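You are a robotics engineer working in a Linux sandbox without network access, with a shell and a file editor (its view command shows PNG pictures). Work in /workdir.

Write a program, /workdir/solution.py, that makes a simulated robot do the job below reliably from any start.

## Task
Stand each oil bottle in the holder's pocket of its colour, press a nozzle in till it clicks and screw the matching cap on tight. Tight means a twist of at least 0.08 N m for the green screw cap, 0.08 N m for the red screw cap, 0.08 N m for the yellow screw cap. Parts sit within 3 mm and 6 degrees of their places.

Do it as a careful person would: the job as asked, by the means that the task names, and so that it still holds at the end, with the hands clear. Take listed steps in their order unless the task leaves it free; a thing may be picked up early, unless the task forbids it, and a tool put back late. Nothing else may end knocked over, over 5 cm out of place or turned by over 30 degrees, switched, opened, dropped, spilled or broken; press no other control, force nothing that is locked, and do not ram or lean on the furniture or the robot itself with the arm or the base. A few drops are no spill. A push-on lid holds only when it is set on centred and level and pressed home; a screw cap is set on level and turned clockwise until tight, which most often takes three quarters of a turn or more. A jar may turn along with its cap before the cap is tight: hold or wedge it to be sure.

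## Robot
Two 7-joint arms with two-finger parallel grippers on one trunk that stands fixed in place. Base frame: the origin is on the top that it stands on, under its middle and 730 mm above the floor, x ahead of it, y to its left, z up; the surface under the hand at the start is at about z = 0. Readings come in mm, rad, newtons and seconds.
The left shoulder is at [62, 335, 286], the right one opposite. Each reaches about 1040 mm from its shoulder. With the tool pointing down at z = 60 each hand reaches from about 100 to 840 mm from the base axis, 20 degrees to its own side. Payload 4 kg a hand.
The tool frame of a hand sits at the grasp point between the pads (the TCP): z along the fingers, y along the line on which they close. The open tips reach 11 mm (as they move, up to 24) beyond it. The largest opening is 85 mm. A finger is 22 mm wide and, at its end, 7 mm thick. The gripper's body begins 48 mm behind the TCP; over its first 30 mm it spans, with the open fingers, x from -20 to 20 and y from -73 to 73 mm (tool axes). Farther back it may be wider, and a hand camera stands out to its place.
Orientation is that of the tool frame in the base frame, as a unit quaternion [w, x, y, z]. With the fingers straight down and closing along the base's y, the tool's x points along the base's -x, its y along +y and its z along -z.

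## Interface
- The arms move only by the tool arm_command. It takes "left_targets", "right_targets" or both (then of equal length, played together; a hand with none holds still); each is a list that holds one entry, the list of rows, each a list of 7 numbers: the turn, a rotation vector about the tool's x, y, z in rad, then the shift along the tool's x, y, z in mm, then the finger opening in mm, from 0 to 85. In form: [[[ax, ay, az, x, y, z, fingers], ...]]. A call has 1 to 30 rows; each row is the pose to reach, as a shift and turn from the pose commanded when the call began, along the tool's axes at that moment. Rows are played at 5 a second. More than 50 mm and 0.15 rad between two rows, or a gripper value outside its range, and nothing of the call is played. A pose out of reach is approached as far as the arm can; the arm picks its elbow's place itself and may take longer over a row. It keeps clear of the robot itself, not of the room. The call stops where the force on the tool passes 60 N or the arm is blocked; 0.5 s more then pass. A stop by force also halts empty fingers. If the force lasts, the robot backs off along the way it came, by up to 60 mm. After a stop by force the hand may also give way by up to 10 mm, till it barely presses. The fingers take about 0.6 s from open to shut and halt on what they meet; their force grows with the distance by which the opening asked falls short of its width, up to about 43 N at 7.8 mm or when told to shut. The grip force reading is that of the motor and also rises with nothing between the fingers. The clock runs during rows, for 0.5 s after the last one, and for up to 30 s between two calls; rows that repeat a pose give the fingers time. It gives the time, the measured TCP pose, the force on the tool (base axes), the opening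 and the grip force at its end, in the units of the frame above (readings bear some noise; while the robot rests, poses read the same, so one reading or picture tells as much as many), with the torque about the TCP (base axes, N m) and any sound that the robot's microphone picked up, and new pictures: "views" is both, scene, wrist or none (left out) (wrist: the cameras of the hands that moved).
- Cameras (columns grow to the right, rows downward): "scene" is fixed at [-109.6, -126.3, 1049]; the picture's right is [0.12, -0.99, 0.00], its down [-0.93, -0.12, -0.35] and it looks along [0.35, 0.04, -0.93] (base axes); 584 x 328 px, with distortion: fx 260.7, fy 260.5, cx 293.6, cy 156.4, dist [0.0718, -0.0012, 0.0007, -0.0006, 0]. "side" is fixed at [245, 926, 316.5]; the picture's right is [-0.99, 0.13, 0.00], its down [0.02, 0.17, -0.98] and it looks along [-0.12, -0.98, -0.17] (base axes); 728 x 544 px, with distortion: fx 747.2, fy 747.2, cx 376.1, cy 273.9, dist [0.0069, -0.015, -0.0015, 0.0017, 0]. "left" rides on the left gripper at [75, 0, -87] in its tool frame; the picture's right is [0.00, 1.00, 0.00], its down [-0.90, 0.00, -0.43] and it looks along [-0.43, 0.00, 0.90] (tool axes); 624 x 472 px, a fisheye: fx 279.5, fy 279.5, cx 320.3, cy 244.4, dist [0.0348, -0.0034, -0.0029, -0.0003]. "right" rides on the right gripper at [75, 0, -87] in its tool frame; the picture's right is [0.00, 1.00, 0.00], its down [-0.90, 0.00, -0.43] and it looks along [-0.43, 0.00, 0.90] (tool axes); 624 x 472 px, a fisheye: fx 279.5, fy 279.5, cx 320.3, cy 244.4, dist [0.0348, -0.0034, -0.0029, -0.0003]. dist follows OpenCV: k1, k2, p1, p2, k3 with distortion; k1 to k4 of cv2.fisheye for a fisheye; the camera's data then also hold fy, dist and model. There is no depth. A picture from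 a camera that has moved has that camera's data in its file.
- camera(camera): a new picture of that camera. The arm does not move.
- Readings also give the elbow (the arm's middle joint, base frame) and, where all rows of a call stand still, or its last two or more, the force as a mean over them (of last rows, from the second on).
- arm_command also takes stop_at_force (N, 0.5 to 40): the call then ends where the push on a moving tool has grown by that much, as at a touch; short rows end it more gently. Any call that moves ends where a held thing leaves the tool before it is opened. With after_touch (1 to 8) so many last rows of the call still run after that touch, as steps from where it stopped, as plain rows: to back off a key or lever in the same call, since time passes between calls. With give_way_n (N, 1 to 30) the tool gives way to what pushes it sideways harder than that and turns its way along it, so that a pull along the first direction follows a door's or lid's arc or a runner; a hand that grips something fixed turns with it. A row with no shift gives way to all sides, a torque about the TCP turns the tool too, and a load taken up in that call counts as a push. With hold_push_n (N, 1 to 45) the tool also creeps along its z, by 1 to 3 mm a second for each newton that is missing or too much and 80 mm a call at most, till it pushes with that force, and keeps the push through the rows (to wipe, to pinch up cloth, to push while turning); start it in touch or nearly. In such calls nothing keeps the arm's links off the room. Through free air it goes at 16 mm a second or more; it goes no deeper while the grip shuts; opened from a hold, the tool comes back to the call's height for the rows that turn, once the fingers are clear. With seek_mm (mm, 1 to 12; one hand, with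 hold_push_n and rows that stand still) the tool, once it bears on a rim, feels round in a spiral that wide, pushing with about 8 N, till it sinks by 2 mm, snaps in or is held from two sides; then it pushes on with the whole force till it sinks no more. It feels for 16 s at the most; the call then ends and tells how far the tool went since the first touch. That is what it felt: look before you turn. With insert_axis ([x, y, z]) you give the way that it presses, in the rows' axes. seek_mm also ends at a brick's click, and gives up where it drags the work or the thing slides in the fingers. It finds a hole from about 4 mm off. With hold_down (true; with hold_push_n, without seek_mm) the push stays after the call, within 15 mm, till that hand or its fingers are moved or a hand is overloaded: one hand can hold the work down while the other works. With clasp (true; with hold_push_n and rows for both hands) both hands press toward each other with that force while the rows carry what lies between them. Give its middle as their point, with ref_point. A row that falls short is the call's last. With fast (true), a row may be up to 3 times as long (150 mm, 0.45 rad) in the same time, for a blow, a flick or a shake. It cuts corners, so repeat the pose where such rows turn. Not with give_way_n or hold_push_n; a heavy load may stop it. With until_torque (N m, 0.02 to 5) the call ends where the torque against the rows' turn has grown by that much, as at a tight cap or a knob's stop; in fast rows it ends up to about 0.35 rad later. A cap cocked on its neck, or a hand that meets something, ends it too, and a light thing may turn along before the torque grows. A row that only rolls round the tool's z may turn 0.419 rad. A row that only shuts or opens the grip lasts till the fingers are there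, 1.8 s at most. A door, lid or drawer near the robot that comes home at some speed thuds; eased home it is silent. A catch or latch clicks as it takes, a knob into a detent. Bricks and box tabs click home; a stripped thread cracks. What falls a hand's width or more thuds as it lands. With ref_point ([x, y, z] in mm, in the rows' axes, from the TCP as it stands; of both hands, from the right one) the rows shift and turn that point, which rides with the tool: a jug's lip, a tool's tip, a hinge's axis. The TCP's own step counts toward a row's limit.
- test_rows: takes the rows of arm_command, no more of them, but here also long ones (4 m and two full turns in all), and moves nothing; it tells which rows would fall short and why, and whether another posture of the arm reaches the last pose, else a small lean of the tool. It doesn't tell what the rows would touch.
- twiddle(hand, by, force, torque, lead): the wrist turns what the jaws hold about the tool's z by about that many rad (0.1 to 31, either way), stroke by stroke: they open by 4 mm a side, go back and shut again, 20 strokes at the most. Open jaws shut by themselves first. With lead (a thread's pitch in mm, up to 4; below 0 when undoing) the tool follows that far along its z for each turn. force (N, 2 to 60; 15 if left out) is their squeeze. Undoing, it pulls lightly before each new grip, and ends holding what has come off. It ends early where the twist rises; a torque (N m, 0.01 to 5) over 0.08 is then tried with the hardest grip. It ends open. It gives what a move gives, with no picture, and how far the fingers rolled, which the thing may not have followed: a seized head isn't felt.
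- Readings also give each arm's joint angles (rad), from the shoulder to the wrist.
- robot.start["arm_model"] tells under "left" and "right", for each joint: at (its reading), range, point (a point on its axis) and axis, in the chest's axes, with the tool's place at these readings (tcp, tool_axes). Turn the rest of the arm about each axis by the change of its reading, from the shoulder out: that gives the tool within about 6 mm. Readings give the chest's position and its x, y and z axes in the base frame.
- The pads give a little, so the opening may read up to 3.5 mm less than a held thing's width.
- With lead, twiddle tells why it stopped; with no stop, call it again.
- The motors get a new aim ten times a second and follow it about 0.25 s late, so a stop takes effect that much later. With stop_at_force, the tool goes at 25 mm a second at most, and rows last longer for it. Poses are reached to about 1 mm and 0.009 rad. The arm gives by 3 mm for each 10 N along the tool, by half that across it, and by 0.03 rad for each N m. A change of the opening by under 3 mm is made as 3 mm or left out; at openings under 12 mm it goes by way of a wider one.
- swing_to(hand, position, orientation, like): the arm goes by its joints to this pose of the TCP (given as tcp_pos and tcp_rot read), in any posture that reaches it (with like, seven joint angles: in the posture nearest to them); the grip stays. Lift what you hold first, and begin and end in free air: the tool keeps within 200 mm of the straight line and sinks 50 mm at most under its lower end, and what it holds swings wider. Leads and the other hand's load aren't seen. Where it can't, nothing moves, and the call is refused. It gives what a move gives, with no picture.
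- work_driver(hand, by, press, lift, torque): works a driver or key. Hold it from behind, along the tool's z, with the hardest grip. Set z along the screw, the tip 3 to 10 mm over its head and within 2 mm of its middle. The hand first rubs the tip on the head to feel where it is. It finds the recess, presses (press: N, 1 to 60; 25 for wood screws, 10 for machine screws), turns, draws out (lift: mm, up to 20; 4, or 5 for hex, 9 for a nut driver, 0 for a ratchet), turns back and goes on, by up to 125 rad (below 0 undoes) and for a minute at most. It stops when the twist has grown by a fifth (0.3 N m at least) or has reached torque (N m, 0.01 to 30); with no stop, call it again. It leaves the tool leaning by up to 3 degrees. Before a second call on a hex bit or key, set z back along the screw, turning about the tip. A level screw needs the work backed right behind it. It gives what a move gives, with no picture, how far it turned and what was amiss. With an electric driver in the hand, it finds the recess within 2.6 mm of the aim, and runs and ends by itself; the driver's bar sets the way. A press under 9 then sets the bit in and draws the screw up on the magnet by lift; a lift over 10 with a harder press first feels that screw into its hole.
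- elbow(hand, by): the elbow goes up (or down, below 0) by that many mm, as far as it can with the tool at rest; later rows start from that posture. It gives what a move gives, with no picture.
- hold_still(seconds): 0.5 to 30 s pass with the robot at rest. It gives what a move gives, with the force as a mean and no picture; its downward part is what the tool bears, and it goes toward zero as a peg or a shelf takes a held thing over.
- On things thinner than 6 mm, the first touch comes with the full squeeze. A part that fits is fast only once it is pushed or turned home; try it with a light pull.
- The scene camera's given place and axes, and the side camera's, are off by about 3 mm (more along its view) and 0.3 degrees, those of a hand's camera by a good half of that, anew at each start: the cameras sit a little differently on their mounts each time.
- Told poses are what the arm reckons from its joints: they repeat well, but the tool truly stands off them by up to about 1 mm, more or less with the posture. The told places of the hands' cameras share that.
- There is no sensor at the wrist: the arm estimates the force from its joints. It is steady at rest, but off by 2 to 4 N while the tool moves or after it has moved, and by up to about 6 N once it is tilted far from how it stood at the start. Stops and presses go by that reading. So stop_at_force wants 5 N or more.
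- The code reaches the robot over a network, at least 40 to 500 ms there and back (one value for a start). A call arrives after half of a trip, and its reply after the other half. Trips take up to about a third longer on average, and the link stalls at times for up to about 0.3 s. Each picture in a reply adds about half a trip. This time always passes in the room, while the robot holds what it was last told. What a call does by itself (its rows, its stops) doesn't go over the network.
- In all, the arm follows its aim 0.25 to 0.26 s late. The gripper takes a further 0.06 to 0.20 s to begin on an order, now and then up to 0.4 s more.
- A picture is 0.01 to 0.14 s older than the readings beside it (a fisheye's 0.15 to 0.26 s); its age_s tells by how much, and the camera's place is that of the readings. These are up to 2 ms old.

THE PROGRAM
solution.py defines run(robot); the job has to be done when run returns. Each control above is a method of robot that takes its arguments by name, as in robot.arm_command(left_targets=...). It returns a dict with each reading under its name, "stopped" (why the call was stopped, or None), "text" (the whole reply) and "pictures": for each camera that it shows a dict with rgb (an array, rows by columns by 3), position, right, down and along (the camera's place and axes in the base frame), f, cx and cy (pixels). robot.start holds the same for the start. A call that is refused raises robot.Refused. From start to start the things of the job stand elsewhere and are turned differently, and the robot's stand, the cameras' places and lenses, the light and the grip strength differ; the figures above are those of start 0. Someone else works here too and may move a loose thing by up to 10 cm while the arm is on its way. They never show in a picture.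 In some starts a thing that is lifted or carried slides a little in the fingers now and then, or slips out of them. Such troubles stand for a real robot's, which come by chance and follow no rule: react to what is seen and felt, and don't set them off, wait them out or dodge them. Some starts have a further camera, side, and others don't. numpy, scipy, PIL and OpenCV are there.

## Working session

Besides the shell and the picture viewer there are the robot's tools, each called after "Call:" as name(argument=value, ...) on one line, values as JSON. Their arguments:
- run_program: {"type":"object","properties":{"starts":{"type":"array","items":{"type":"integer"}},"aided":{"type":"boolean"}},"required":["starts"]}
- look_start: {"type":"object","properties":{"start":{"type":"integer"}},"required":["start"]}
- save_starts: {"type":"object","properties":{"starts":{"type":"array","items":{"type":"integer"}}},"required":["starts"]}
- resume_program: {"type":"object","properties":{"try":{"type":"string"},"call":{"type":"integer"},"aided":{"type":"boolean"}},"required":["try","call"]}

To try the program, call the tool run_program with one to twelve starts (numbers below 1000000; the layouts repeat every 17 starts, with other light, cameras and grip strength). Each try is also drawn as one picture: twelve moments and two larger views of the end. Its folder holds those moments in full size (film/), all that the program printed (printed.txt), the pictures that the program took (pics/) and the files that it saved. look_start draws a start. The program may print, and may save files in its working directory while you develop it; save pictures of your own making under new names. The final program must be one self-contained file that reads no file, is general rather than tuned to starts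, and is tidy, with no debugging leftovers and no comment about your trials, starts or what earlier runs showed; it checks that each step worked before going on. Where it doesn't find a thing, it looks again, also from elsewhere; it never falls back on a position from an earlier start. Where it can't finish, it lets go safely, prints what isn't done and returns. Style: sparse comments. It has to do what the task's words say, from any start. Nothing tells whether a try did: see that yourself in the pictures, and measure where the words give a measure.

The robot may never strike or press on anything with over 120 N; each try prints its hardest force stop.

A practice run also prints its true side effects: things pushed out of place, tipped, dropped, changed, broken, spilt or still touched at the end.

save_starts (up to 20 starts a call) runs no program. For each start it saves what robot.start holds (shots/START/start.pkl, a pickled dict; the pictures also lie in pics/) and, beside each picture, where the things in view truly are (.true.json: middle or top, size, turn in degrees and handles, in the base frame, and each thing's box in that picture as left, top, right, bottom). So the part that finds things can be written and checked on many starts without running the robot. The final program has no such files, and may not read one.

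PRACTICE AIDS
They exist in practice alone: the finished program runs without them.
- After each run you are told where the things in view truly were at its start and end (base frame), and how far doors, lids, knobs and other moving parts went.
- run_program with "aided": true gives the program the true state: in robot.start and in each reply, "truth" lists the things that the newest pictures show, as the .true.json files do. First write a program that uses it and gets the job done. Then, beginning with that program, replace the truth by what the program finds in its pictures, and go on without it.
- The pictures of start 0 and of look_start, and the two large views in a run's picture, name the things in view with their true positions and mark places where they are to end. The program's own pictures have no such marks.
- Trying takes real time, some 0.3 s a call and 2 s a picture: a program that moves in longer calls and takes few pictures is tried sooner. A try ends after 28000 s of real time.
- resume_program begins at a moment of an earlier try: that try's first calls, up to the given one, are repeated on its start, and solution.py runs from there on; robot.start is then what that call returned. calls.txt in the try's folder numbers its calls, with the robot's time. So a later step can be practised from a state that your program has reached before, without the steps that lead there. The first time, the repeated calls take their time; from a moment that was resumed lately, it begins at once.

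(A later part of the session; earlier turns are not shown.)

```bash
cd /workdir && cat src/i_job.py
```

```text
# ---------------------------------------------------------------- the job

TWIST, PITCH = 0.2, 3.0
PATIENCE = 10


class Job:
    def __init__(self, robot):
        self.body = Body(robot)
        self.scene = Scene(MAST[:1] + [solid for arm in self.body.arms.values() for solid in arm.column])
        self.planner = Planner(self.body, self.scene)
        self.scout = Scout(self.body, self.scene, self.planner)

    def lower(self, hand, end, beyond=5.0):
        """Goes down until the hand meets something; tells how far above the end that was."""
        body = self.body
        for _ in range(4):
            before = body.tool(hand)[2, 3]
            arrived = body.go(hand, moved(end, -beyond * Z), step=4, stop_at_force=6)
            left = body.tool(hand)[2, 3] - end[2, 3]
            if arrived or left < 7 or before - body.tool(hand)[2, 3] < 2.5:
                break
        dbg("lower", round(left, 1))  #DBG
        return left

    def feel(self, hand):
        """Feels round for the opening that the held part should go into."""
        body = self.body
        body.play(hand, [body.aim[hand]] * 10, hold_push_n=12, seek_mm=4, insert_axis=(-body.aim[hand][2, :3]).tolist())

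    def push(self, hand, limit):
        """Pushes down, harder and harder, until something clicks; tells how far the hand sank."""
        body = self.body
        start, rest = body.tool(hand), body.force(hand)[2]
        for _ in range(12):
            if self.clicked() or body.force(hand)[2] - rest > limit:
                break
            if not body.play(hand, [moved(body.aim[hand], -2.2 * Z)] * 3):
                break
        sunk = start[2, 3] - body.tool(hand)[2, 3]
        body.go(hand, pose(body.tool(hand)[:3, 3], start[:3, :3]))
        dbg("push", round(sunk, 1), self.clicked())  #DBG
        return sunk

    def clicked(self):
        return "snap" in self.body.sounds or "click" in self.body.sounds

    def holds(self, hand):
        return self.body.width(hand) > max(self.body.opening[hand] + 0.7, 5)

    def keep_hold(self, hand):
        """Makes sure that the part is still between the fingers."""
        thing = self.scene.held
        if not self.holds(hand):
            thing.T, self.scene.held = self.body.tool(hand), None
            thing.lose()
            self.body.call("hold_still", seconds=3.0)
            raise Changed(f"the {thing} slipped out of the {hand} hand")

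    def let_go(self, plan, T):
        body, hand = self.body, plan.pick.hand
        body.jaws(hand, plan.pick.grip.width + 12)
        plan.thing.T, plan.thing.views, plan.thing.looks, self.scene.held = T, [], 0, None
        body.go(hand, back(body.aim[hand], STANDOFF[plan.thing.kind]), step=15)

    def reach(self, plan):
        """Brings the open fingers round a part, looking twice on the way; gives the hand's pose there."""
        body, scene, scout = self.body, self.scene, self.scout
        thing, pick = plan.thing, plan.pick
        hand, standoff, planned = pick.hand, STANDOFF[thing.kind], thing.T
        places = {part: part.centre for part in scene.parts if part.T is not None}

        def corrected():
            for part, place in places.items():
                if part.T is None or length(part.centre - place) > 8 or part is thing and apart(part.T, planned)[1] > 0.3:
                    raise Changed(f"the {part} is not as it was")
            return thing.T @ inverse(planned) @ pick.grip.tool

        scout.travel(hand, pick.q)
        scout.look(hand)
        tool = corrected()
        body.opening[hand] = pick.opening
        path = through([body.aim[hand], pick.high, back(tool, standoff)], 30)
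        if not body.can_follow(hand, np.concatenate([path, through([path[-1], tool, path[-1]]), plan.path])):
            raise Trouble(f"the {hand} arm can't make that move")
        if not body.play(hand, path):
            raise Trouble(f"the {hand} hand was stopped on its way")
        view = scout.look(hand)
        corrected()
        close = scene.fit([view], thing, thing.T, 3, True)
        dbg("close", thing, round(close.score, 2), round(close.seen, 2), (close.T - thing.T)[:3, 3].round(1), (close.T - planned)[:3, 3].round(1))  #DBG
        if close.score > SURE and close.seen > 0.4:
            ray = unit(thing.centre - view.eye)
            unsure = (apply(close.T, Z * height(thing.kind) / 2) - thing.centre) @ ray
            thing.T = moved(close.T, -unsure * ray * (1, 1, 0))
        tool = corrected()
        body.must_go(hand, back(tool, standoff))
        for _ in range(2):
            if body.go(hand, tool, step=5, stop_at_force=8) or apart(body.tool(hand), tool)[0] < 2.5:
                return tool
        body.go(hand, back(tool, standoff), step=15)
        thing.lose()
        raise Trouble(f"the {hand} hand did not get to the {thing}")

    def take(self, plan):
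        """Grips a part, no harder than it takes to carry it; gives the hand's pose."""
        body, thing, pick = self.body, plan.thing, plan.pick
        hand, width = pick.hand, pick.grip.width
        try:
            tool = self.reach(plan)
            least = width - 3 if plan.target else min(0.6 * width, 16)
            for opening in np.arange(width - 3, least - 3.6, -3.5):
                body.jaws(hand, opening)
                if body.width(hand) > opening + 1.8:
                    break
            dbg("width", body.width(hand), width)  #DBG
            if not self.holds(hand) or plan.target and abs(body.width(hand) - width) > 3.5:
                body.jaws(hand, pick.opening)
                body.go(hand, back(tool, STANDOFF[thing.kind]), step=15)
                thing.lose()
                raise Trouble(f"the {hand} hand missed the {thing}")
        except Trouble as trouble:
            if not isinstance(trouble, Changed):
                self.planner.failed.append(pick)
            raise
        self.scene.held = thing
        return tool

    def put_back(self, plan, tool):
        """Takes a part back the way it came and leaves it where it lay."""
        body, hand = self.body, plan.pick.hand
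        self.keep_hold(hand)
        to_hover = (plan.path[-1] - body.aim[hand])[:3, 3]
        if length(to_hover[:2]) < 12 and to_hover[2] > 1:
            body.go(hand, moved(body.aim[hand], to_hover * Z), step=10)
        trail = [back(tool, STANDOFF[plan.thing.kind]), *plan.path]
        nearest = min(range(len(trail)), key=lambda k: np.dot(apart(trail[k], body.aim[hand]), (1, 200)))
        body.go(hand, *trail[nearest::-1], step=20)
        self.keep_hold(hand)
        self.lower(hand, moved(tool, 10 * Z), 0.0)
        self.lower(hand, pose(np.append(body.aim[hand][:2, 3], tool[2, 3]), tool[:3, :3]), 1.0)
        self.let_go(plan, plan.thing.T)
        self.scout.look(hand)

    def move(self, plan):
        """Carries out a plan; a part that doesn't go in is put back."""
        body, thing, hand = self.body, plan.thing, plan.pick.hand
        dbg("=====", thing, hand, "to", plan.target, "tilts", *(round(np.arccos(-T[2, 2].clip(-1, 1)) / DEG) for T in (plan.pick.grip.tool, plan.path[-1])))  #DBG
        tool = self.take(plan)
        held = inverse(plan.pick.grip.tool) @ plan.pick.grip.T
        try:
            body.go(hand, moved(tool, 15 * Z), step=15)
            self.keep_hold(hand)
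            start = back(plan.pick.grip.tool, STANDOFF[thing.kind])
            arrived = body.play(hand, np.concatenate([between(body.aim[hand], start, 15), plan.path]))
            self.keep_hold(hand)
            if not arrived:
                self.planner.failed.append(plan.pick)
                raise Trouble(f"the {hand} hand was stopped with the {thing}")
            dbg_slide(self, hand, thing, held)  #DBG
            end = plan.goal @ inverse(held)
            body.sounds = ""
            place = {"bottle": self.stand, "nozzle": self.plug, "cap": self.set_on}[thing.kind]
            (place if plan.target else self.set_down)(plan, end)
        finally:
            if self.scene.held:
                self.put_back(plan, tool)

    def set_down(self, plan, end):
        self.lower(plan.pick.hand, end, 2.0)
        self.keep_hold(plan.pick.hand)
        self.let_go(plan, plan.goal)
        self.scout.look(plan.pick.hand)

    def insert(self, plan, end, slack):
        """Lowers a part into or over its seat; where it catches on an edge, tries a little to each side."""
        body, thing, hand = self.body, plan.thing, plan.pick.hand
        for side in [0 * Z] + [3 * heading(a * DEG) for a in (0, 180, 60, 240, 120, 300)]:
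            if side.any():
                clear = moved(body.aim[hand], 4 * Z)
                body.must_go(hand, clear, moved(end, side + Z * (clear[2, 3] - end[2, 3])))
            left = self.lower(hand, moved(end, side))
            self.keep_hold(hand)
            if left < -4:
                raise Trouble(f"the {thing} missed the {plan.target}")
            if left < slack:
                return
            if thing.kind == "cap" and left > 25:
                thing.T, thing.evidence = thing.T @ pose(Z * CAP_HEIGHT, turn(np.pi * Y)), 1.0
                raise Trouble(f"the {thing} is upside down")
        raise Trouble(f"the {thing} won't go in")

    def stand(self, plan, end):
        self.insert(plan, end, SLIDE + 5)
        self.let_go(plan, plan.goal)
        plan.thing.seat = plan.target
        self.scout.look(plan.pick.hand)

    def plug(self, plan, end):
        """Pushes a nozzle in as hard as a grip on its collar allows; what is left is done from above."""
        body, nozzle, hand = self.body, plan.thing, plan.pick.hand
        self.insert(plan, end, 11)
        body.jaws(hand, 0)
        if self.push(hand, 16) < 1.5 and not self.clicked():
            self.feel(hand)
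        self.keep_hold(hand)
        self.push(hand, 26)
        if not self.clicked() and body.tool(hand)[2, 3] - end[2, 3] > 5:
            raise Trouble(f"the {nozzle} won't go in")
        self.let_go(plan, plan.goal)
        nozzle.seat, nozzle.done, plan.target.views = plan.target, self.clicked(), plan.target.views[:2]
        self.scout.look(hand)

    def set_on(self, plan, end):
        self.insert(plan, end, 5)
        self.let_go(plan, plan.goal)
        plan.thing.seat, plan.target.views = plan.target, []
        self.scout.look(plan.pick.hand)

    def hover(self, bottle, level, opening):
        """Brings a hand straight over a bottle; gives the hand and its pose at that level."""
        body = self.body
        hand, q = self.planner.from_above(bottle, level, opening)
        self.scout.travel(hand, q)
        if body.opening[hand] < 40:
            body.jaws(hand, 45)
        self.scout.look(hand)
        body.jaws(hand, opening)
        return hand, pose(np.append(bottle.centre[:2], level), body.aim[hand][:3, :3])

    def confirm(self, bottle):
        """Makes sure that a bottle stands in its pocket."""
        for _ in range(2):
            if not bottle.views:
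                self.scout.visit(apply(bottle.T, [BOTTLE_HEIGHT * Z]), np.ones(1), without=bottle)
        if not bottle.views or length(bottle.T[:3, 3] - self.scene.pocket(bottle.colour)[:3, 3]) > 7:
            bottle.lose()
            raise Trouble(f"the {bottle} is not in its pocket")
        bottle.done = True

    def press(self, nozzle):
        """Presses a nozzle home with the tips of the shut fingers."""
        body, bottle = self.body, nozzle.seat
        hand, end = self.hover(bottle, bottle.T[2, 3] + NOZZLE_HOME + NOZZLE_HEIGHT + tip_reach(0), 0)
        body.sounds = ""
        body.must_go(hand, moved(end, 20 * Z))
        left = self.lower(hand, end, 7.0)
        if left > -4:
            left -= self.push(hand, 50)
        body.go(hand, moved(end, 30 * Z), step=10)
        bottle.views = []
        if left < -4:
            nozzle.lose()
            raise Trouble(f"the nozzle is not on the {bottle}")
        if not self.clicked() and (left > 1.5 or nozzle.failures < 3):
            raise Trouble(f"the nozzle on the {bottle} did not click")
        nozzle.done = True

    def twiddle(self, hand, by):
        """Turns the cap under the hand; tells how far, and whether the twist asked for was reached."""
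        body = self.body
        reply = body.call("twiddle", hand=hand, by=by, force=20, torque=TWIST, lead=PITCH * np.sign(by))
        body.aim[hand], body.opening[hand] = body.tool(hand), body.width(hand)
        return abs(reply["fingers rolled"]), "torque asked" in (reply["stopped"] or "")

    def screw(self, cap):
        """Turns a cap until it is tight, then feels whether it has gone all the way down."""
        body, bottle = self.body, cap.seat
        hand, grip = self.hover(bottle, bottle.T[2, 3] + CAP_LOOSE + CAP_HEIGHT, 44)
        body.must_go(hand, moved(grip, 32 * Z))
        if self.lower(hand, grip, 0.0) > 4:
            raise Trouble(f"the fingers don't pass the {cap}")
        body.jaws(hand, 0)
        width = body.width(hand)
        body.jaws(hand, 38)
        if abs(width - 28) > 4:
            cap.lose()
            raise Trouble(f"the {cap} is not on its bottle")
        tight = False
        for by in (14, 3, 3, 3):
            rolled, stopped = self.twiddle(hand, by)
            tight = stopped and rolled < 0.8
            if tight:
                break
        touch = pose(np.append(grip[:2, 3], bottle.T[2, 3] + CAP_TIGHT + CAP_HEIGHT + tip_reach(0)), body.aim[hand][:3, :3])
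        body.must_go(hand, moved(touch, 16 * Z), step=15)
        body.jaws(hand, 0)
        proud = self.lower(hand, touch)
        body.go(hand, moved(touch, 25 * Z), step=10)
        if not tight or abs(proud) > 2.5:
            raise Trouble(f"the {cap} is not yet tight")
        cap.T, cap.done = bottle.T @ pose(CAP_TIGHT * Z), True

    def look_again(self):
        """Finds whatever has gone missing."""
        scene, scout = self.scene, self.scout
        scout.rise(self.planner.last_hand or HANDS[0])
        views = [scout.look(self.planner.last_hand or HANDS[0])]
        scene.find(views)
        if scene.missing():
            scout.park()
            scout.search(views + [scout.picture("scene")])
        for thing in scene.missing():
            thing.absent = True

    def choose(self, parts):
        """A plan that takes one of the parts home or, failing that, makes this easier."""
        planner, scene = self.planner, self.scene
        for part in parts:
            plan = planner.home(part, planner.target(part))
            if plan:
                return plan
        for part in parts:
            plan = planner.aside(part, lambda thing: planner.home(thing, planner.target(thing)))
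            if plan:
                return plan
        for part in parts:
            near = [other for other in scene.parts if other is not part and other.T is not None and not other.seat]
            for other in sorted(near, key=lambda other: length(other.centre - part.centre))[:3]:
                plan = planner.aside(other, lambda _: planner.picks(part, False)) if length(other.centre - part.centre) < 130 else None
                if plan:
                    return plan

    def clear_holder(self):
        """Moves away parts that would be out of reach once the bottles stand in the holder."""
        scene, planner = self.scene, self.planner
        future = [s for bottle in scene.bottles for s in bottle.solids(scene.pocket(bottle.colour))]
        future += [s for cap in scene.caps for s in cap.solids(scene.pocket(cap.colour) @ pose(CAP_TIGHT * Z))]

        def handy(part):
            scene.expected = future
            try:
                return any(planner.approach(part, pick)[0] for pick in planner.picks(part, False)[:6] if pick.cost < 9)
            finally:
                scene.expected = []

        for part in scene.nozzles + scene.caps:
            if part.T is not None and part.failures < 3 and clearance(part.centre[None, None], 0, future, 150)[0] < 110:
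                if not handy(part):
                    plan = planner.aside(part, handy)
                    if plan:
                        self.part = part
                        self.move(plan)
                        return True
        return False

    def advance(self):
        """Does the next thing that needs doing; tells whether there was one."""
        scene, planner = self.scene, self.planner
        if scene.missing():
            self.look_again()
        if not any(bottle.seat for bottle in scene.bottles):
            for part in scene.nozzles + scene.caps:
                self.scout.inspect(part)
            if scene.missing() or self.clear_holder():
                return True
        for group, finish in ((scene.bottles, self.confirm), (scene.nozzles, self.press), (scene.caps, self.screw)):
            parts = [p for p in group if not p.done and p.T is not None and p.failures < PATIENCE]
            parts = sorted((p for p in parts if p.seat or planner.target(p)), key=lambda p: (not p.seat, p.failures))
            if not parts:
                continue
            self.part = parts[0]
            if parts[0].seat:
                finish(parts[0])
                return True
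            for part in parts:
                self.scout.inspect(part)
            if not scene.missing():
                plan = self.choose(parts)
                if plan is None:
                    parts[0].lose()
                    parts[0].failures += 2
                    planner.failed.clear()
                    raise Trouble(f"no way to take the {parts[0]}")
                self.part = plan.thing
                self.move(plan)
            return True
        return False

    def work(self):
        scene = self.scene
        self.scout.survey()
        for thing in scene.missing():
            thing.absent = True
        if scene.pockets is None:
            raise Trouble("the holder and its labels were not found")
        searches = 2
        for _ in range(150):
            self.part = None
            try:
                if self.advance():
                    continue
                if not searches or not any(part.absent for part in scene.parts):
                    return
                searches -= 1
                for part in scene.parts:
                    part.absent = False
            except Trouble as trouble:
                print(f"{trouble}; trying again")
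                if self.part:
                    self.part.failures += 0.25 if isinstance(trouble, Changed) else 1

    def unfinished(self):
        scene = self.scene
        for bottle in scene.bottles:
            done = {part.kind for part in scene.riders(bottle) + [bottle] if part.done}
            for kind, step in (("bottle", "is not in its pocket"), ("nozzle", "has no nozzle clicked in"),
                               ("cap", "has no cap screwed tight")):
                if kind not in done:
                    yield f"the {bottle} {step}"


def run(robot):
    job = Job(robot)
    dbg_begin(job)  #DBG
    for step in (job.work, job.scout.park):
        try:
            step()
        except Trouble as trouble:
            print(trouble)
        except Exception: dbg_crash()  #DBG
    left = list(job.unfinished())
    print("Not done: " + "; ".join(left) if left else "All three bottles are in place, plugged and capped.")
    dbg_end(job)  #DBG
```

```bash
cd /workdir && cat src/a_geometry.py src/c_arm.py
```

```text
"""Stands three oil bottles in their holder, presses a nozzle into each and screws the caps on.

Lengths are in mm and angles in rad. Poses are 4x4 matrices in the base frame.
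"""
import copy
import itertools
from collections import namedtuple

import cv2
import numpy as np
from scipy.ndimage import gaussian_filter1d, map_coordinates, maximum_filter
from scipy.sparse.csgraph import dijkstra
from scipy.spatial.transform import Rotation

X, Y, Z = np.eye(3)
DEG = np.pi / 180
HANDS = ("left", "right")
COLOURS = ("green", "red", "yellow")


class Trouble(Exception):
    """A step did not work; the job may go on after a fresh look."""


class Changed(Trouble):
    """Things are no longer where a plan took them to be."""


# ---------------------------------------------------------------- geometry

def unit(v):
    return v / np.maximum(np.linalg.norm(v, axis=-1, keepdims=True), 1e-9)


def length(v):
    return np.linalg.norm(v, axis=-1)


def turn(vector):
    return Rotation.from_rotvec(vector).as_matrix()


def turn_vector(R):
    return Rotation.from_matrix(R).as_rotvec()


def pose(position=(0, 0, 0), R=np.eye(3)):
    T = np.eye(4)
    T[:3, :3], T[:3, 3] = R, position
    return T


def frame(y, z):
    """Rotation whose z is as given and whose y is as near to the given one as can be."""
    z = unit(z)
    x = unit(np.cross(y, z))
    return np.stack([x, np.cross(z, x), z], -1)


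def heading(angle):
    return np.array([np.cos(angle), np.sin(angle), 0.0])


def moved(T, shift):
    return pose(T[:3, 3] + shift, T[:3, :3])


def apply(T, points):
    return np.asarray(points, float) @ np.swapaxes(T[..., :3, :3], -1, -2) + (
        T[:3, 3] if T.ndim == 2 else T[:, None, :3, 3])


def inverse(T):
    return np.linalg.inv(T)


def apart(A, B):
    """Distance and angle between two poses."""
    return length(A[:3, 3] - B[:3, 3]), length(turn_vector(A[:3, :3].T @ B[:3, :3]))


def between(A, B, step=25.0, angle=0.1):
    """Evenly spaced poses from just after A up to B."""
    shift, spin = B[:3, 3] - A[:3, 3], turn_vector(A[:3, :3].T @ B[:3, :3])
    n = int(max(length(shift) / step, length(spin) / angle)) + 1
    share = np.arange(1, n + 1)[:, None] / n
    poses = np.tile(np.eye(4), (n, 1, 1))
    poses[:, :3, :3], poses[:, :3, 3] = A[:3, :3] @ turn(share * spin), A[:3, 3] + share * shift
    return poses


def through(corners, step=25.0, angle=0.1):
    return np.concatenate([between(a, b, step, angle) for a, b in zip(corners, corners[1:])])


def ring(z, hx, hy=None, r=None, cx=0.0, cy=0.0, n=7):
    """Outline of a rounded rectangle at height z; a circle if only hx is given."""
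    hy, r = (hx, hx) if hy is None else (hy, r)
    a = np.concatenate([(k + np.linspace(0, 1, n)) * np.pi / 2 for k in range(4)])
    sx, sy = np.repeat([1, -1, -1, 1], n), np.repeat([1, 1, -1, -1], n)
    points = np.stack([cx + sx * (hx - r) + r * np.cos(a), cy + sy * (hy - r) + r * np.sin(a), 0 * a + z], 1)
    return points[length(points - np.roll(points, 1, 0)) > 1e-6]


class Solid(namedtuple("Solid", "T half r")):
    """A box with its four upright edges rounded, which may also be a cylinder."""

    def distance(self, points):
        q = np.abs((points - self.T[:3, 3]) @ self.T[:3, :3]) - (np.array(self.half) - (self.r, self.r, 0))
        x, y, z = q[..., 0], q[..., 1], q[..., 2]
        side = np.hypot(np.maximum(x, 0), np.maximum(y, 0)) + np.minimum(np.maximum(x, y), 0) - self.r
        return np.hypot(np.maximum(side, 0), np.maximum(z, 0)) + np.minimum(np.maximum(side, z), 0)

    def grown(self, by):
        return Solid(self.T, np.array(self.half) + by, self.r + by)

    def corners(self):
        return apply(self.T, np.vstack([ring(s * self.half[2], *self.half[:2], self.r, n=4) for s in (-1, 1)]))


def rod(a, b, r):
    a, b = np.array(a, float), np.array(b, float)
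    return Solid(pose((a + b) / 2, frame(np.array([0.3, 0.8, 0.52]), b - a)), (r, r, length(b - a) / 2), r)


def clearance(points, radii, solids, reach=60.0):
    """Least gap between each set of balls and the solids; gaps above reach count as reach."""
    flat = points.reshape(-1, 3)
    radii = np.broadcast_to(radii, points.shape[:-1]).ravel()
    gaps = np.full(len(flat), reach)
    squares = np.einsum("ij,ij->i", flat, flat)
    for solid in solids:
        centre = solid.T[:3, 3]
        near = np.flatnonzero(squares - 2 * flat @ centre + centre @ centre
                              < (radii + reach + length(solid.half)) ** 2)
        if len(near):
            gaps[near] = np.minimum(gaps[near], solid.distance(flat[near]) - radii[near])
    return gaps.reshape(points.shape[:-1]).min(-1)


# ---------------------------------------------------------------- the things

BOTTLE_HEIGHT, CAP_HEIGHT, NOZZLE_HEIGHT, PLUG_LENGTH = 118.0, 38.5, 27.0, 8.0
HOLDER_HEIGHT, POCKET_PITCH, POCKET_FLOOR = 41.0, 85.0, 8.0
# Height of a part's foot over the foot of its bottle.
NOZZLE_HOME, CAP_LOOSE, CAP_TIGHT = 111.0, 109.0, 103.0

# Each shape is a list of convex pieces; its origin is the middle of its foot.
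SHAPES = {
    "bottle": [np.vstack([ring(0, 22.4, 13.4, 7.5), ring(86, 22.4, 13.4, 7.5), ring(94, 20, 13, 8.5), ring(103, 11.5)]),
               np.vstack([ring(103, 9.7), ring(BOTTLE_HEIGHT, 9.7)])],
    "cap": [np.vstack([ring(0, 14.1), ring(37.5, 14.1), ring(CAP_HEIGHT, 13.2)])],
    "nozzle": [np.vstack([ring(0, 5.1), ring(1.2, 6.3), ring(PLUG_LENGTH, 6.3)]),
               np.vstack([ring(PLUG_LENGTH, 9), ring(18, 9)]),
               np.vstack([ring(18, 4.7), ring(NOZZLE_HEIGHT, 2.6)])],
    "holder": [np.vstack([ring(0, 130, 35, 0), ring(HOLDER_HEIGHT, 130, 35, 0)])],
    "stand": [np.vstack([ring(0, 65, 20, 0), ring(14, 65, 20, 0)])],
    "carton": [np.vstack([ring(0, 180, 140, 0), ring(200, 180, 140, 0)])],
    "leaflet": [np.vstack([ring(0, 210, 1, 0, cy=-95), ring(265, 210, 1, 0, cy=64)])],
}


def bounding_solid(piece):
    low, high = piece.min(0), piece.max(0)
    half = (high - low) / 2
    return Solid(pose((low + high) / 2), half, half[0] if length(piece[:, :2]).max() < half[0] + 0.1 else 0.0)


SOLIDS = {kind: [bounding_solid(piece) for piece in pieces] for kind, pieces in SHAPES.items()}
SOLIDS["bottle"][0] = SOLIDS["bottle"][0]._replace(r=6.0).grown(0.6)
SOLIDS["holder"].append(Solid(pose((0, 0, 3)), (152, 11, 3), 0.0))
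SOLIDS["leaflet"] = [Solid(pose((0, -15.5, 132.5), turn(-31 * DEG * X)), (210, 3, 156), 0.0),
                     Solid(pose((0, 0, 2)), (210, 97, 2), 0.0),
                     Solid(pose((0, 48, 85)), (150, 40, 85), 0.0)]


class Thing:
    def __init__(self, kind, colour):
        self.kind, self.colour = kind, colour
        self.T, self.last, self.absent, self.failures = None, None, False, 0
        self.lose()

    def lose(self):
        self.last = self.last if self.T is None else self.T
        self.T, self.seat, self.done = None, None, False
        self.views, self.evidence, self.doubts, self.looks = [], 0.0, 0, 0

    def __str__(self):
        return f"{self.colour} {self.kind}"

    @property
    def axis(self):
        return self.T[:3, 2]

    @property
    def centre(self):
        return self.T[:3, 3] + self.axis * height(self.kind) / 2

    @property
    def upright(self):
        return self.axis[2] > 0.96

    def solids(self, T=None):
        T = self.T if T is None else T
        return [solid._replace(T=T @ solid.T) for solid in SOLIDS[self.kind]]


def height(kind):
    return SHAPES[kind][-1][:, 2].max()


def standing(xy, yaw=0.0, z=0.0):
    return pose((xy[0], xy[1], z), turn(yaw * Z))


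def resting(kind, centre, R, level=0.0):
    """Pose of a thing that is turned by R and rests on a level with its middle over centre."""
    T = pose(np.append(centre[:2], 0) - R[:, 2] * height(kind) / 2, R)
    return moved(T, Z * (level - apply(T, np.vstack(SHAPES[kind]))[:, 2].min()))


# ---------------------------------------------------------------- the robot's shape

OPEN = 85.0
CAMERA_IN_TOOL = pose((75, 0, -87), frame(np.array([-0.9, 0, -0.43]), np.array([-0.43, 0, 0.9])))
MAST = [rod((0, 0, 0), (0, 0, 80), 46), Solid(pose((-19, 0, 89)), (91, 25, 11), 8.0),
        rod((0, 0, 90), (-240, 0, 930), 21), Solid(pose((-150, 0, 900)), (150, 130, 120), 0.0)]


def tip_reach(opening):
    """How far the fingertips stand out beyond the TCP."""
    return np.sqrt(57.0 ** 2 - (opening / 2 - 6) ** 2) - 32.65


def finger_joints(opening):
    """Knuckles of the finger on the +y side as (y, z): inner link, outer link, each from palm to finger."""
    half, tip = opening / 2, tip_reach(opening)
    swing = 0.8 * (1 - opening / OPEN) - 0.117
    return np.array([(13.2, -77), (half + 7.7, tip - 44.5),
                     (30.6 + 31.7 * np.cos(swing), -83.3 + 31.7 * np.sin(swing)), (half + 25.5, tip - 51)])


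def hand_balls(opening):
    """The hand as balls (x, y, z, radius) in the tool frame."""
    half, tip = opening / 2, tip_reach(opening)
    a, b, c, d = finger_joints(opening)
    finger = [(x, half + y, tip - z, 1) for x in (-10, -3.3, 3.3, 10) for y in (1, 6.5) for z in (1, 9, 18, 28)]
    finger += [(x, half + 10, tip - z, 3) for x in (-5, 5) for z in (11, 20, 30)]
    finger += [(x, *p, 7) for x in (-13, 13) for p in np.linspace(a, b, 5)]
    finger += [(x, *p, 7.5) for x in (-8, 8) for p in [*np.linspace(c, d, 5), (b + d) / 2]]
    finger += [(0, 22, -86, 20), (-45, 5, -95, 14), (-45, 5, -109, 14), (60, 10, -152, 17), (60, 30, -152, 17)]
    body = [(27 * np.cos(t), 27 * np.sin(t), -114, 12) for t in np.arange(8) * np.pi / 4]
    body += [(0, 0, -96, 30), (81, 0, -99, 21), (54, 0, -113, 8), (0, 0, -309, 56)]
    body += [(0, 0, z, 41) for z in (-145, -175, -205, -235, -265)]
    finger = np.array(finger, float)
    balls = np.vstack([finger, finger * (1, -1, 1, 1), body])
    balls[:, 3] += np.clip(-balls[:, 2] / 25, 0, 6)
    return balls


def finger_solids(tool, opening):
    """What of a hand can hide things from its own camera."""
    half, tip = opening / 2, tip_reach(opening)
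    a, b, c, d = finger_joints(opening)
    solids = [Solid(tool @ pose((0, 0, -92)), (34, 45, 29), 0.0)]
    for side in (1, -1):
        solids.append(Solid(tool @ pose((0, side * (half + 4.2), tip - 19)), (11.6, 4, 19.8), 0.0))
        solids.append(Solid(tool @ pose((0, side * (half + 11), tip - 27)), (8, 4, 20), 0.0))
        for p, q, wide in ((a, b, 20.5), (c, d, 15), (b, d, 15)):
            p, q = np.array([0, side * p[0], p[1]]), np.array([0, side * q[0], q[1]])
            solids.append(Solid(tool @ pose((p + q) / 2, frame(X, q - p)), (7, wide, length(q - p) / 2 + 7), 0.0))
    return solids


def thing_balls(kind, T):
    """A part at T as balls."""
    balls = {"nozzle": [(0, 0, 6, 7), (0, 0, 13, 10), (0, 0, 23, 4.5)],
             "cap": [(*p, 5) for z in (4, 19, 35) for p in ring(z, 10, n=3)],
             "bottle": [(*p, 5) for z in range(4, 95, 12) for p in ring(z, 18.5, 9.5, 2, n=2)] + [(0, 0, 110, 12)]}
    balls = np.array(balls[kind], float)
    return np.c_[apply(T, balls[:, :3]), balls[:, 3]]


def hand_clearance(poses, balls, solids, floor=0.0):
    """Gap between balls that ride with the tool and the solids; the gap to the table counts floor more."""
    points = apply(poses, balls[:, :3])
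    table = (points[..., 2] - balls[:, 3]).min(-1) + floor
    return np.minimum(clearance(points, balls[:, 3], solids, 40.0), table)


def euler_zyz(R):
    """Euler angles with the first within a quarter turn of zero, and their twin."""
    a = np.stack([np.arctan2(R[..., 1, 2], R[..., 0, 2]), np.arccos(np.clip(R[..., 2, 2], -1, 1)),
                  np.arctan2(R[..., 2, 1], -R[..., 2, 0])], -1)
    return a, np.stack([wrap(a[..., 0] + np.pi), -a[..., 1], wrap(a[..., 2] + np.pi)], -1)


def wrap(angle):
    return (angle + np.pi) % (2 * np.pi) - np.pi


class Arm:
    """Kinematics of one arm."""

    def __init__(self, hand, start):
        model = start["arm_model"][hand]
        chest = pose(start["chest position"], np.array(start["chest axes"]).T)
        self.hand, self.side = hand, 1 if hand == "left" else -1
        self.at, self.limits = np.array(model["at"]), np.array(model["range"])
        self.points = apply(chest, model["point"])
        self.axes = unit(np.array(model["axis"]) @ chest[:3, :3].T)
        _, y, z = np.array(model["tool_axes"])
        self.tool = chest @ pose(model["tcp"], frame(y, z))
        tool, points, axes = (a[0] for a in self.forward(np.zeros((1, 7))))
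        self.signs = np.sign(axes.sum(1))
        self.tool_at_zero = tool[:3, :3]
        self.shoulder = np.append(points[0, :2], points[1, 2])
        self.upper, self.fore, self.wrist = np.diff([points[1, 2], points[3, 2], points[5, 2], tool[2, 3]])
        self.column = [rod(self.shoulder * (1, 1, 0), self.shoulder - 60 * Z, 47),
                       rod(self.shoulder - 75 * Z, self.shoulder + 60 * Z, 68),
                       Solid(pose(self.shoulder * (1, 1, 0) + (-40, 0, 45)), (14, 28, 45), 0.0)]

    def forward(self, q):
        """Tool poses, joint points and joint axes for rows of joint angles."""
        R, shift, points, axes = np.tile(np.eye(3), (len(q), 1, 1)), np.zeros((len(q), 3)), [], []
        for point, axis, angle in zip(self.points, self.axes, (q - self.at).T):
            points.append(R @ point + shift)
            axes.append(R @ axis)
            K = np.cross(np.eye(3), axis)
            R = R @ (np.eye(3) + np.sin(angle)[:, None, None] * K + (1 - np.cos(angle))[:, None, None] * (K @ K))
            shift = points[-1] - R @ point
        tool = np.tile(np.eye(4), (len(q), 1, 1))
        tool[:, :3, :3], tool[:, :3, 3] = R @ self.tool[:3, :3], R @ self.tool[:3, 3] + shift
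        return tool, np.stack(points, 1), np.stack(axes, 1)

    def solve(self, poses, swivel):
        """Approximate joint angles with the elbow swivelled away from straight up; NaN where out of reach."""
        reach = poses[:, :3, 3] - self.wrist * poses[:, :3, 2] - self.shoulder
        span = length(reach)
        along = reach / span[:, None]
        with np.errstate(invalid="ignore"):
            lift = np.arccos((self.upper ** 2 + span ** 2 - self.fore ** 2) / (2 * self.upper * span))[:, None]
        across = unit(np.cross(Z, along))
        out = np.cos(swivel) * np.cross(along, across) + np.sin(swivel) * across
        upper = np.cos(lift) * along + np.sin(lift) * out
        fore = (reach - self.upper * upper) / self.fore
        hinge = unit(np.cross(upper, fore)) * self.signs[3]
        a, b = euler_zyz(frame(hinge, upper))
        shoulder = np.where(np.abs(a[:, 2:]) < np.abs(b[:, 2:]), a, b)
        a, b = euler_zyz(np.swapaxes(frame(hinge, fore), 1, 2) @ poses[:, :3, :3] @ self.tool_at_zero.T)
        wrist = np.where(np.abs(a[:, :1]) < np.abs(b[:, :1]) + 1.2 * np.sign(a[:, 1:2] * self.signs[5]), a, b)
        bend = np.arccos(np.clip((upper * fore).sum(1), -1, 1)) * self.signs[3]
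        return np.c_[shoulder, bend, wrist] * self.signs

    def slack(self, q):
        """Distance of the nearest joint from its end; negative where q is not a posture."""
        return np.nan_to_num(np.minimum(q - self.limits[:, 0], self.limits[:, 1] - q).min(-1), nan=-1.0)

    def follow(self, q, poses):
        """Postures in which the arm goes through the poses with the least joint motion, or None."""
        postures = []
        for goal in poses:
            for _ in range(8):
                tool, points, axes = (a[0] for a in self.forward(q[None]))
                error = np.r_[(goal[:3, 3] - tool[:3, 3]) / 300, turn_vector(goal[:3, :3] @ tool[:3, :3].T)]
                if length(error) < 0.004:
                    break
                J = np.c_[np.cross(axes, tool[:3, 3] - points) / 300, axes].T
                q = q + J.T @ np.linalg.solve(J @ J.T + 1e-3 * np.eye(6), error)
            else:
                return None
            if self.slack(q) < 0.03 or q[3] < 0.3:
                return None
            postures.append(q)
        return np.array(postures)

    def link_solids(self, q, opening):
        tool, points, _ = (a[0] for a in self.forward(q[None]))
        hand = Solid(tool @ pose((15, 0, -72)), (85, max(48, opening / 2 + 32), 97), 30.0)
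        return [rod(points[1], points[3], 52), rod(points[3], points[5], 50), hand,
                rod(points[3] - 55 * Z, points[3] + 55 * Z, 62),
                rod(points[5] - 50 * tool[:3, 2], points[6], 50)]

    def link_clearance(self, q, solids):
        """Gap between the arm's two long links and the solids, the table, or its own hand."""
        tool, points, _ = self.forward(q)
        shoulder, elbow, wrist = points[:, 1], points[:, 3], points[:, 5]
        upper = np.linspace(shoulder, elbow, 8, axis=1)[:, 2:]
        links = np.concatenate([upper, np.linspace(elbow, wrist, 7, axis=1)[:, 1:]], 1)
        radii = np.array([48, 48, 48, 48, 52, 62, 52, 48, 44, 44, 48, 54])
        gap = np.minimum(clearance(links, radii, solids), (links[..., 2] - radii).min(1))
        hand = apply(tool, [(0, 0, -220), (0, 0, -140), (0, 0, -50), (70, 0, -110), (60, 0, -150)])
        own = length(hand[:, :, None] - upper[:, None]) - np.array([42, 55, 60, 28, 45])[:, None] - 50
        return np.minimum(gap, own.min((1, 2)))
```

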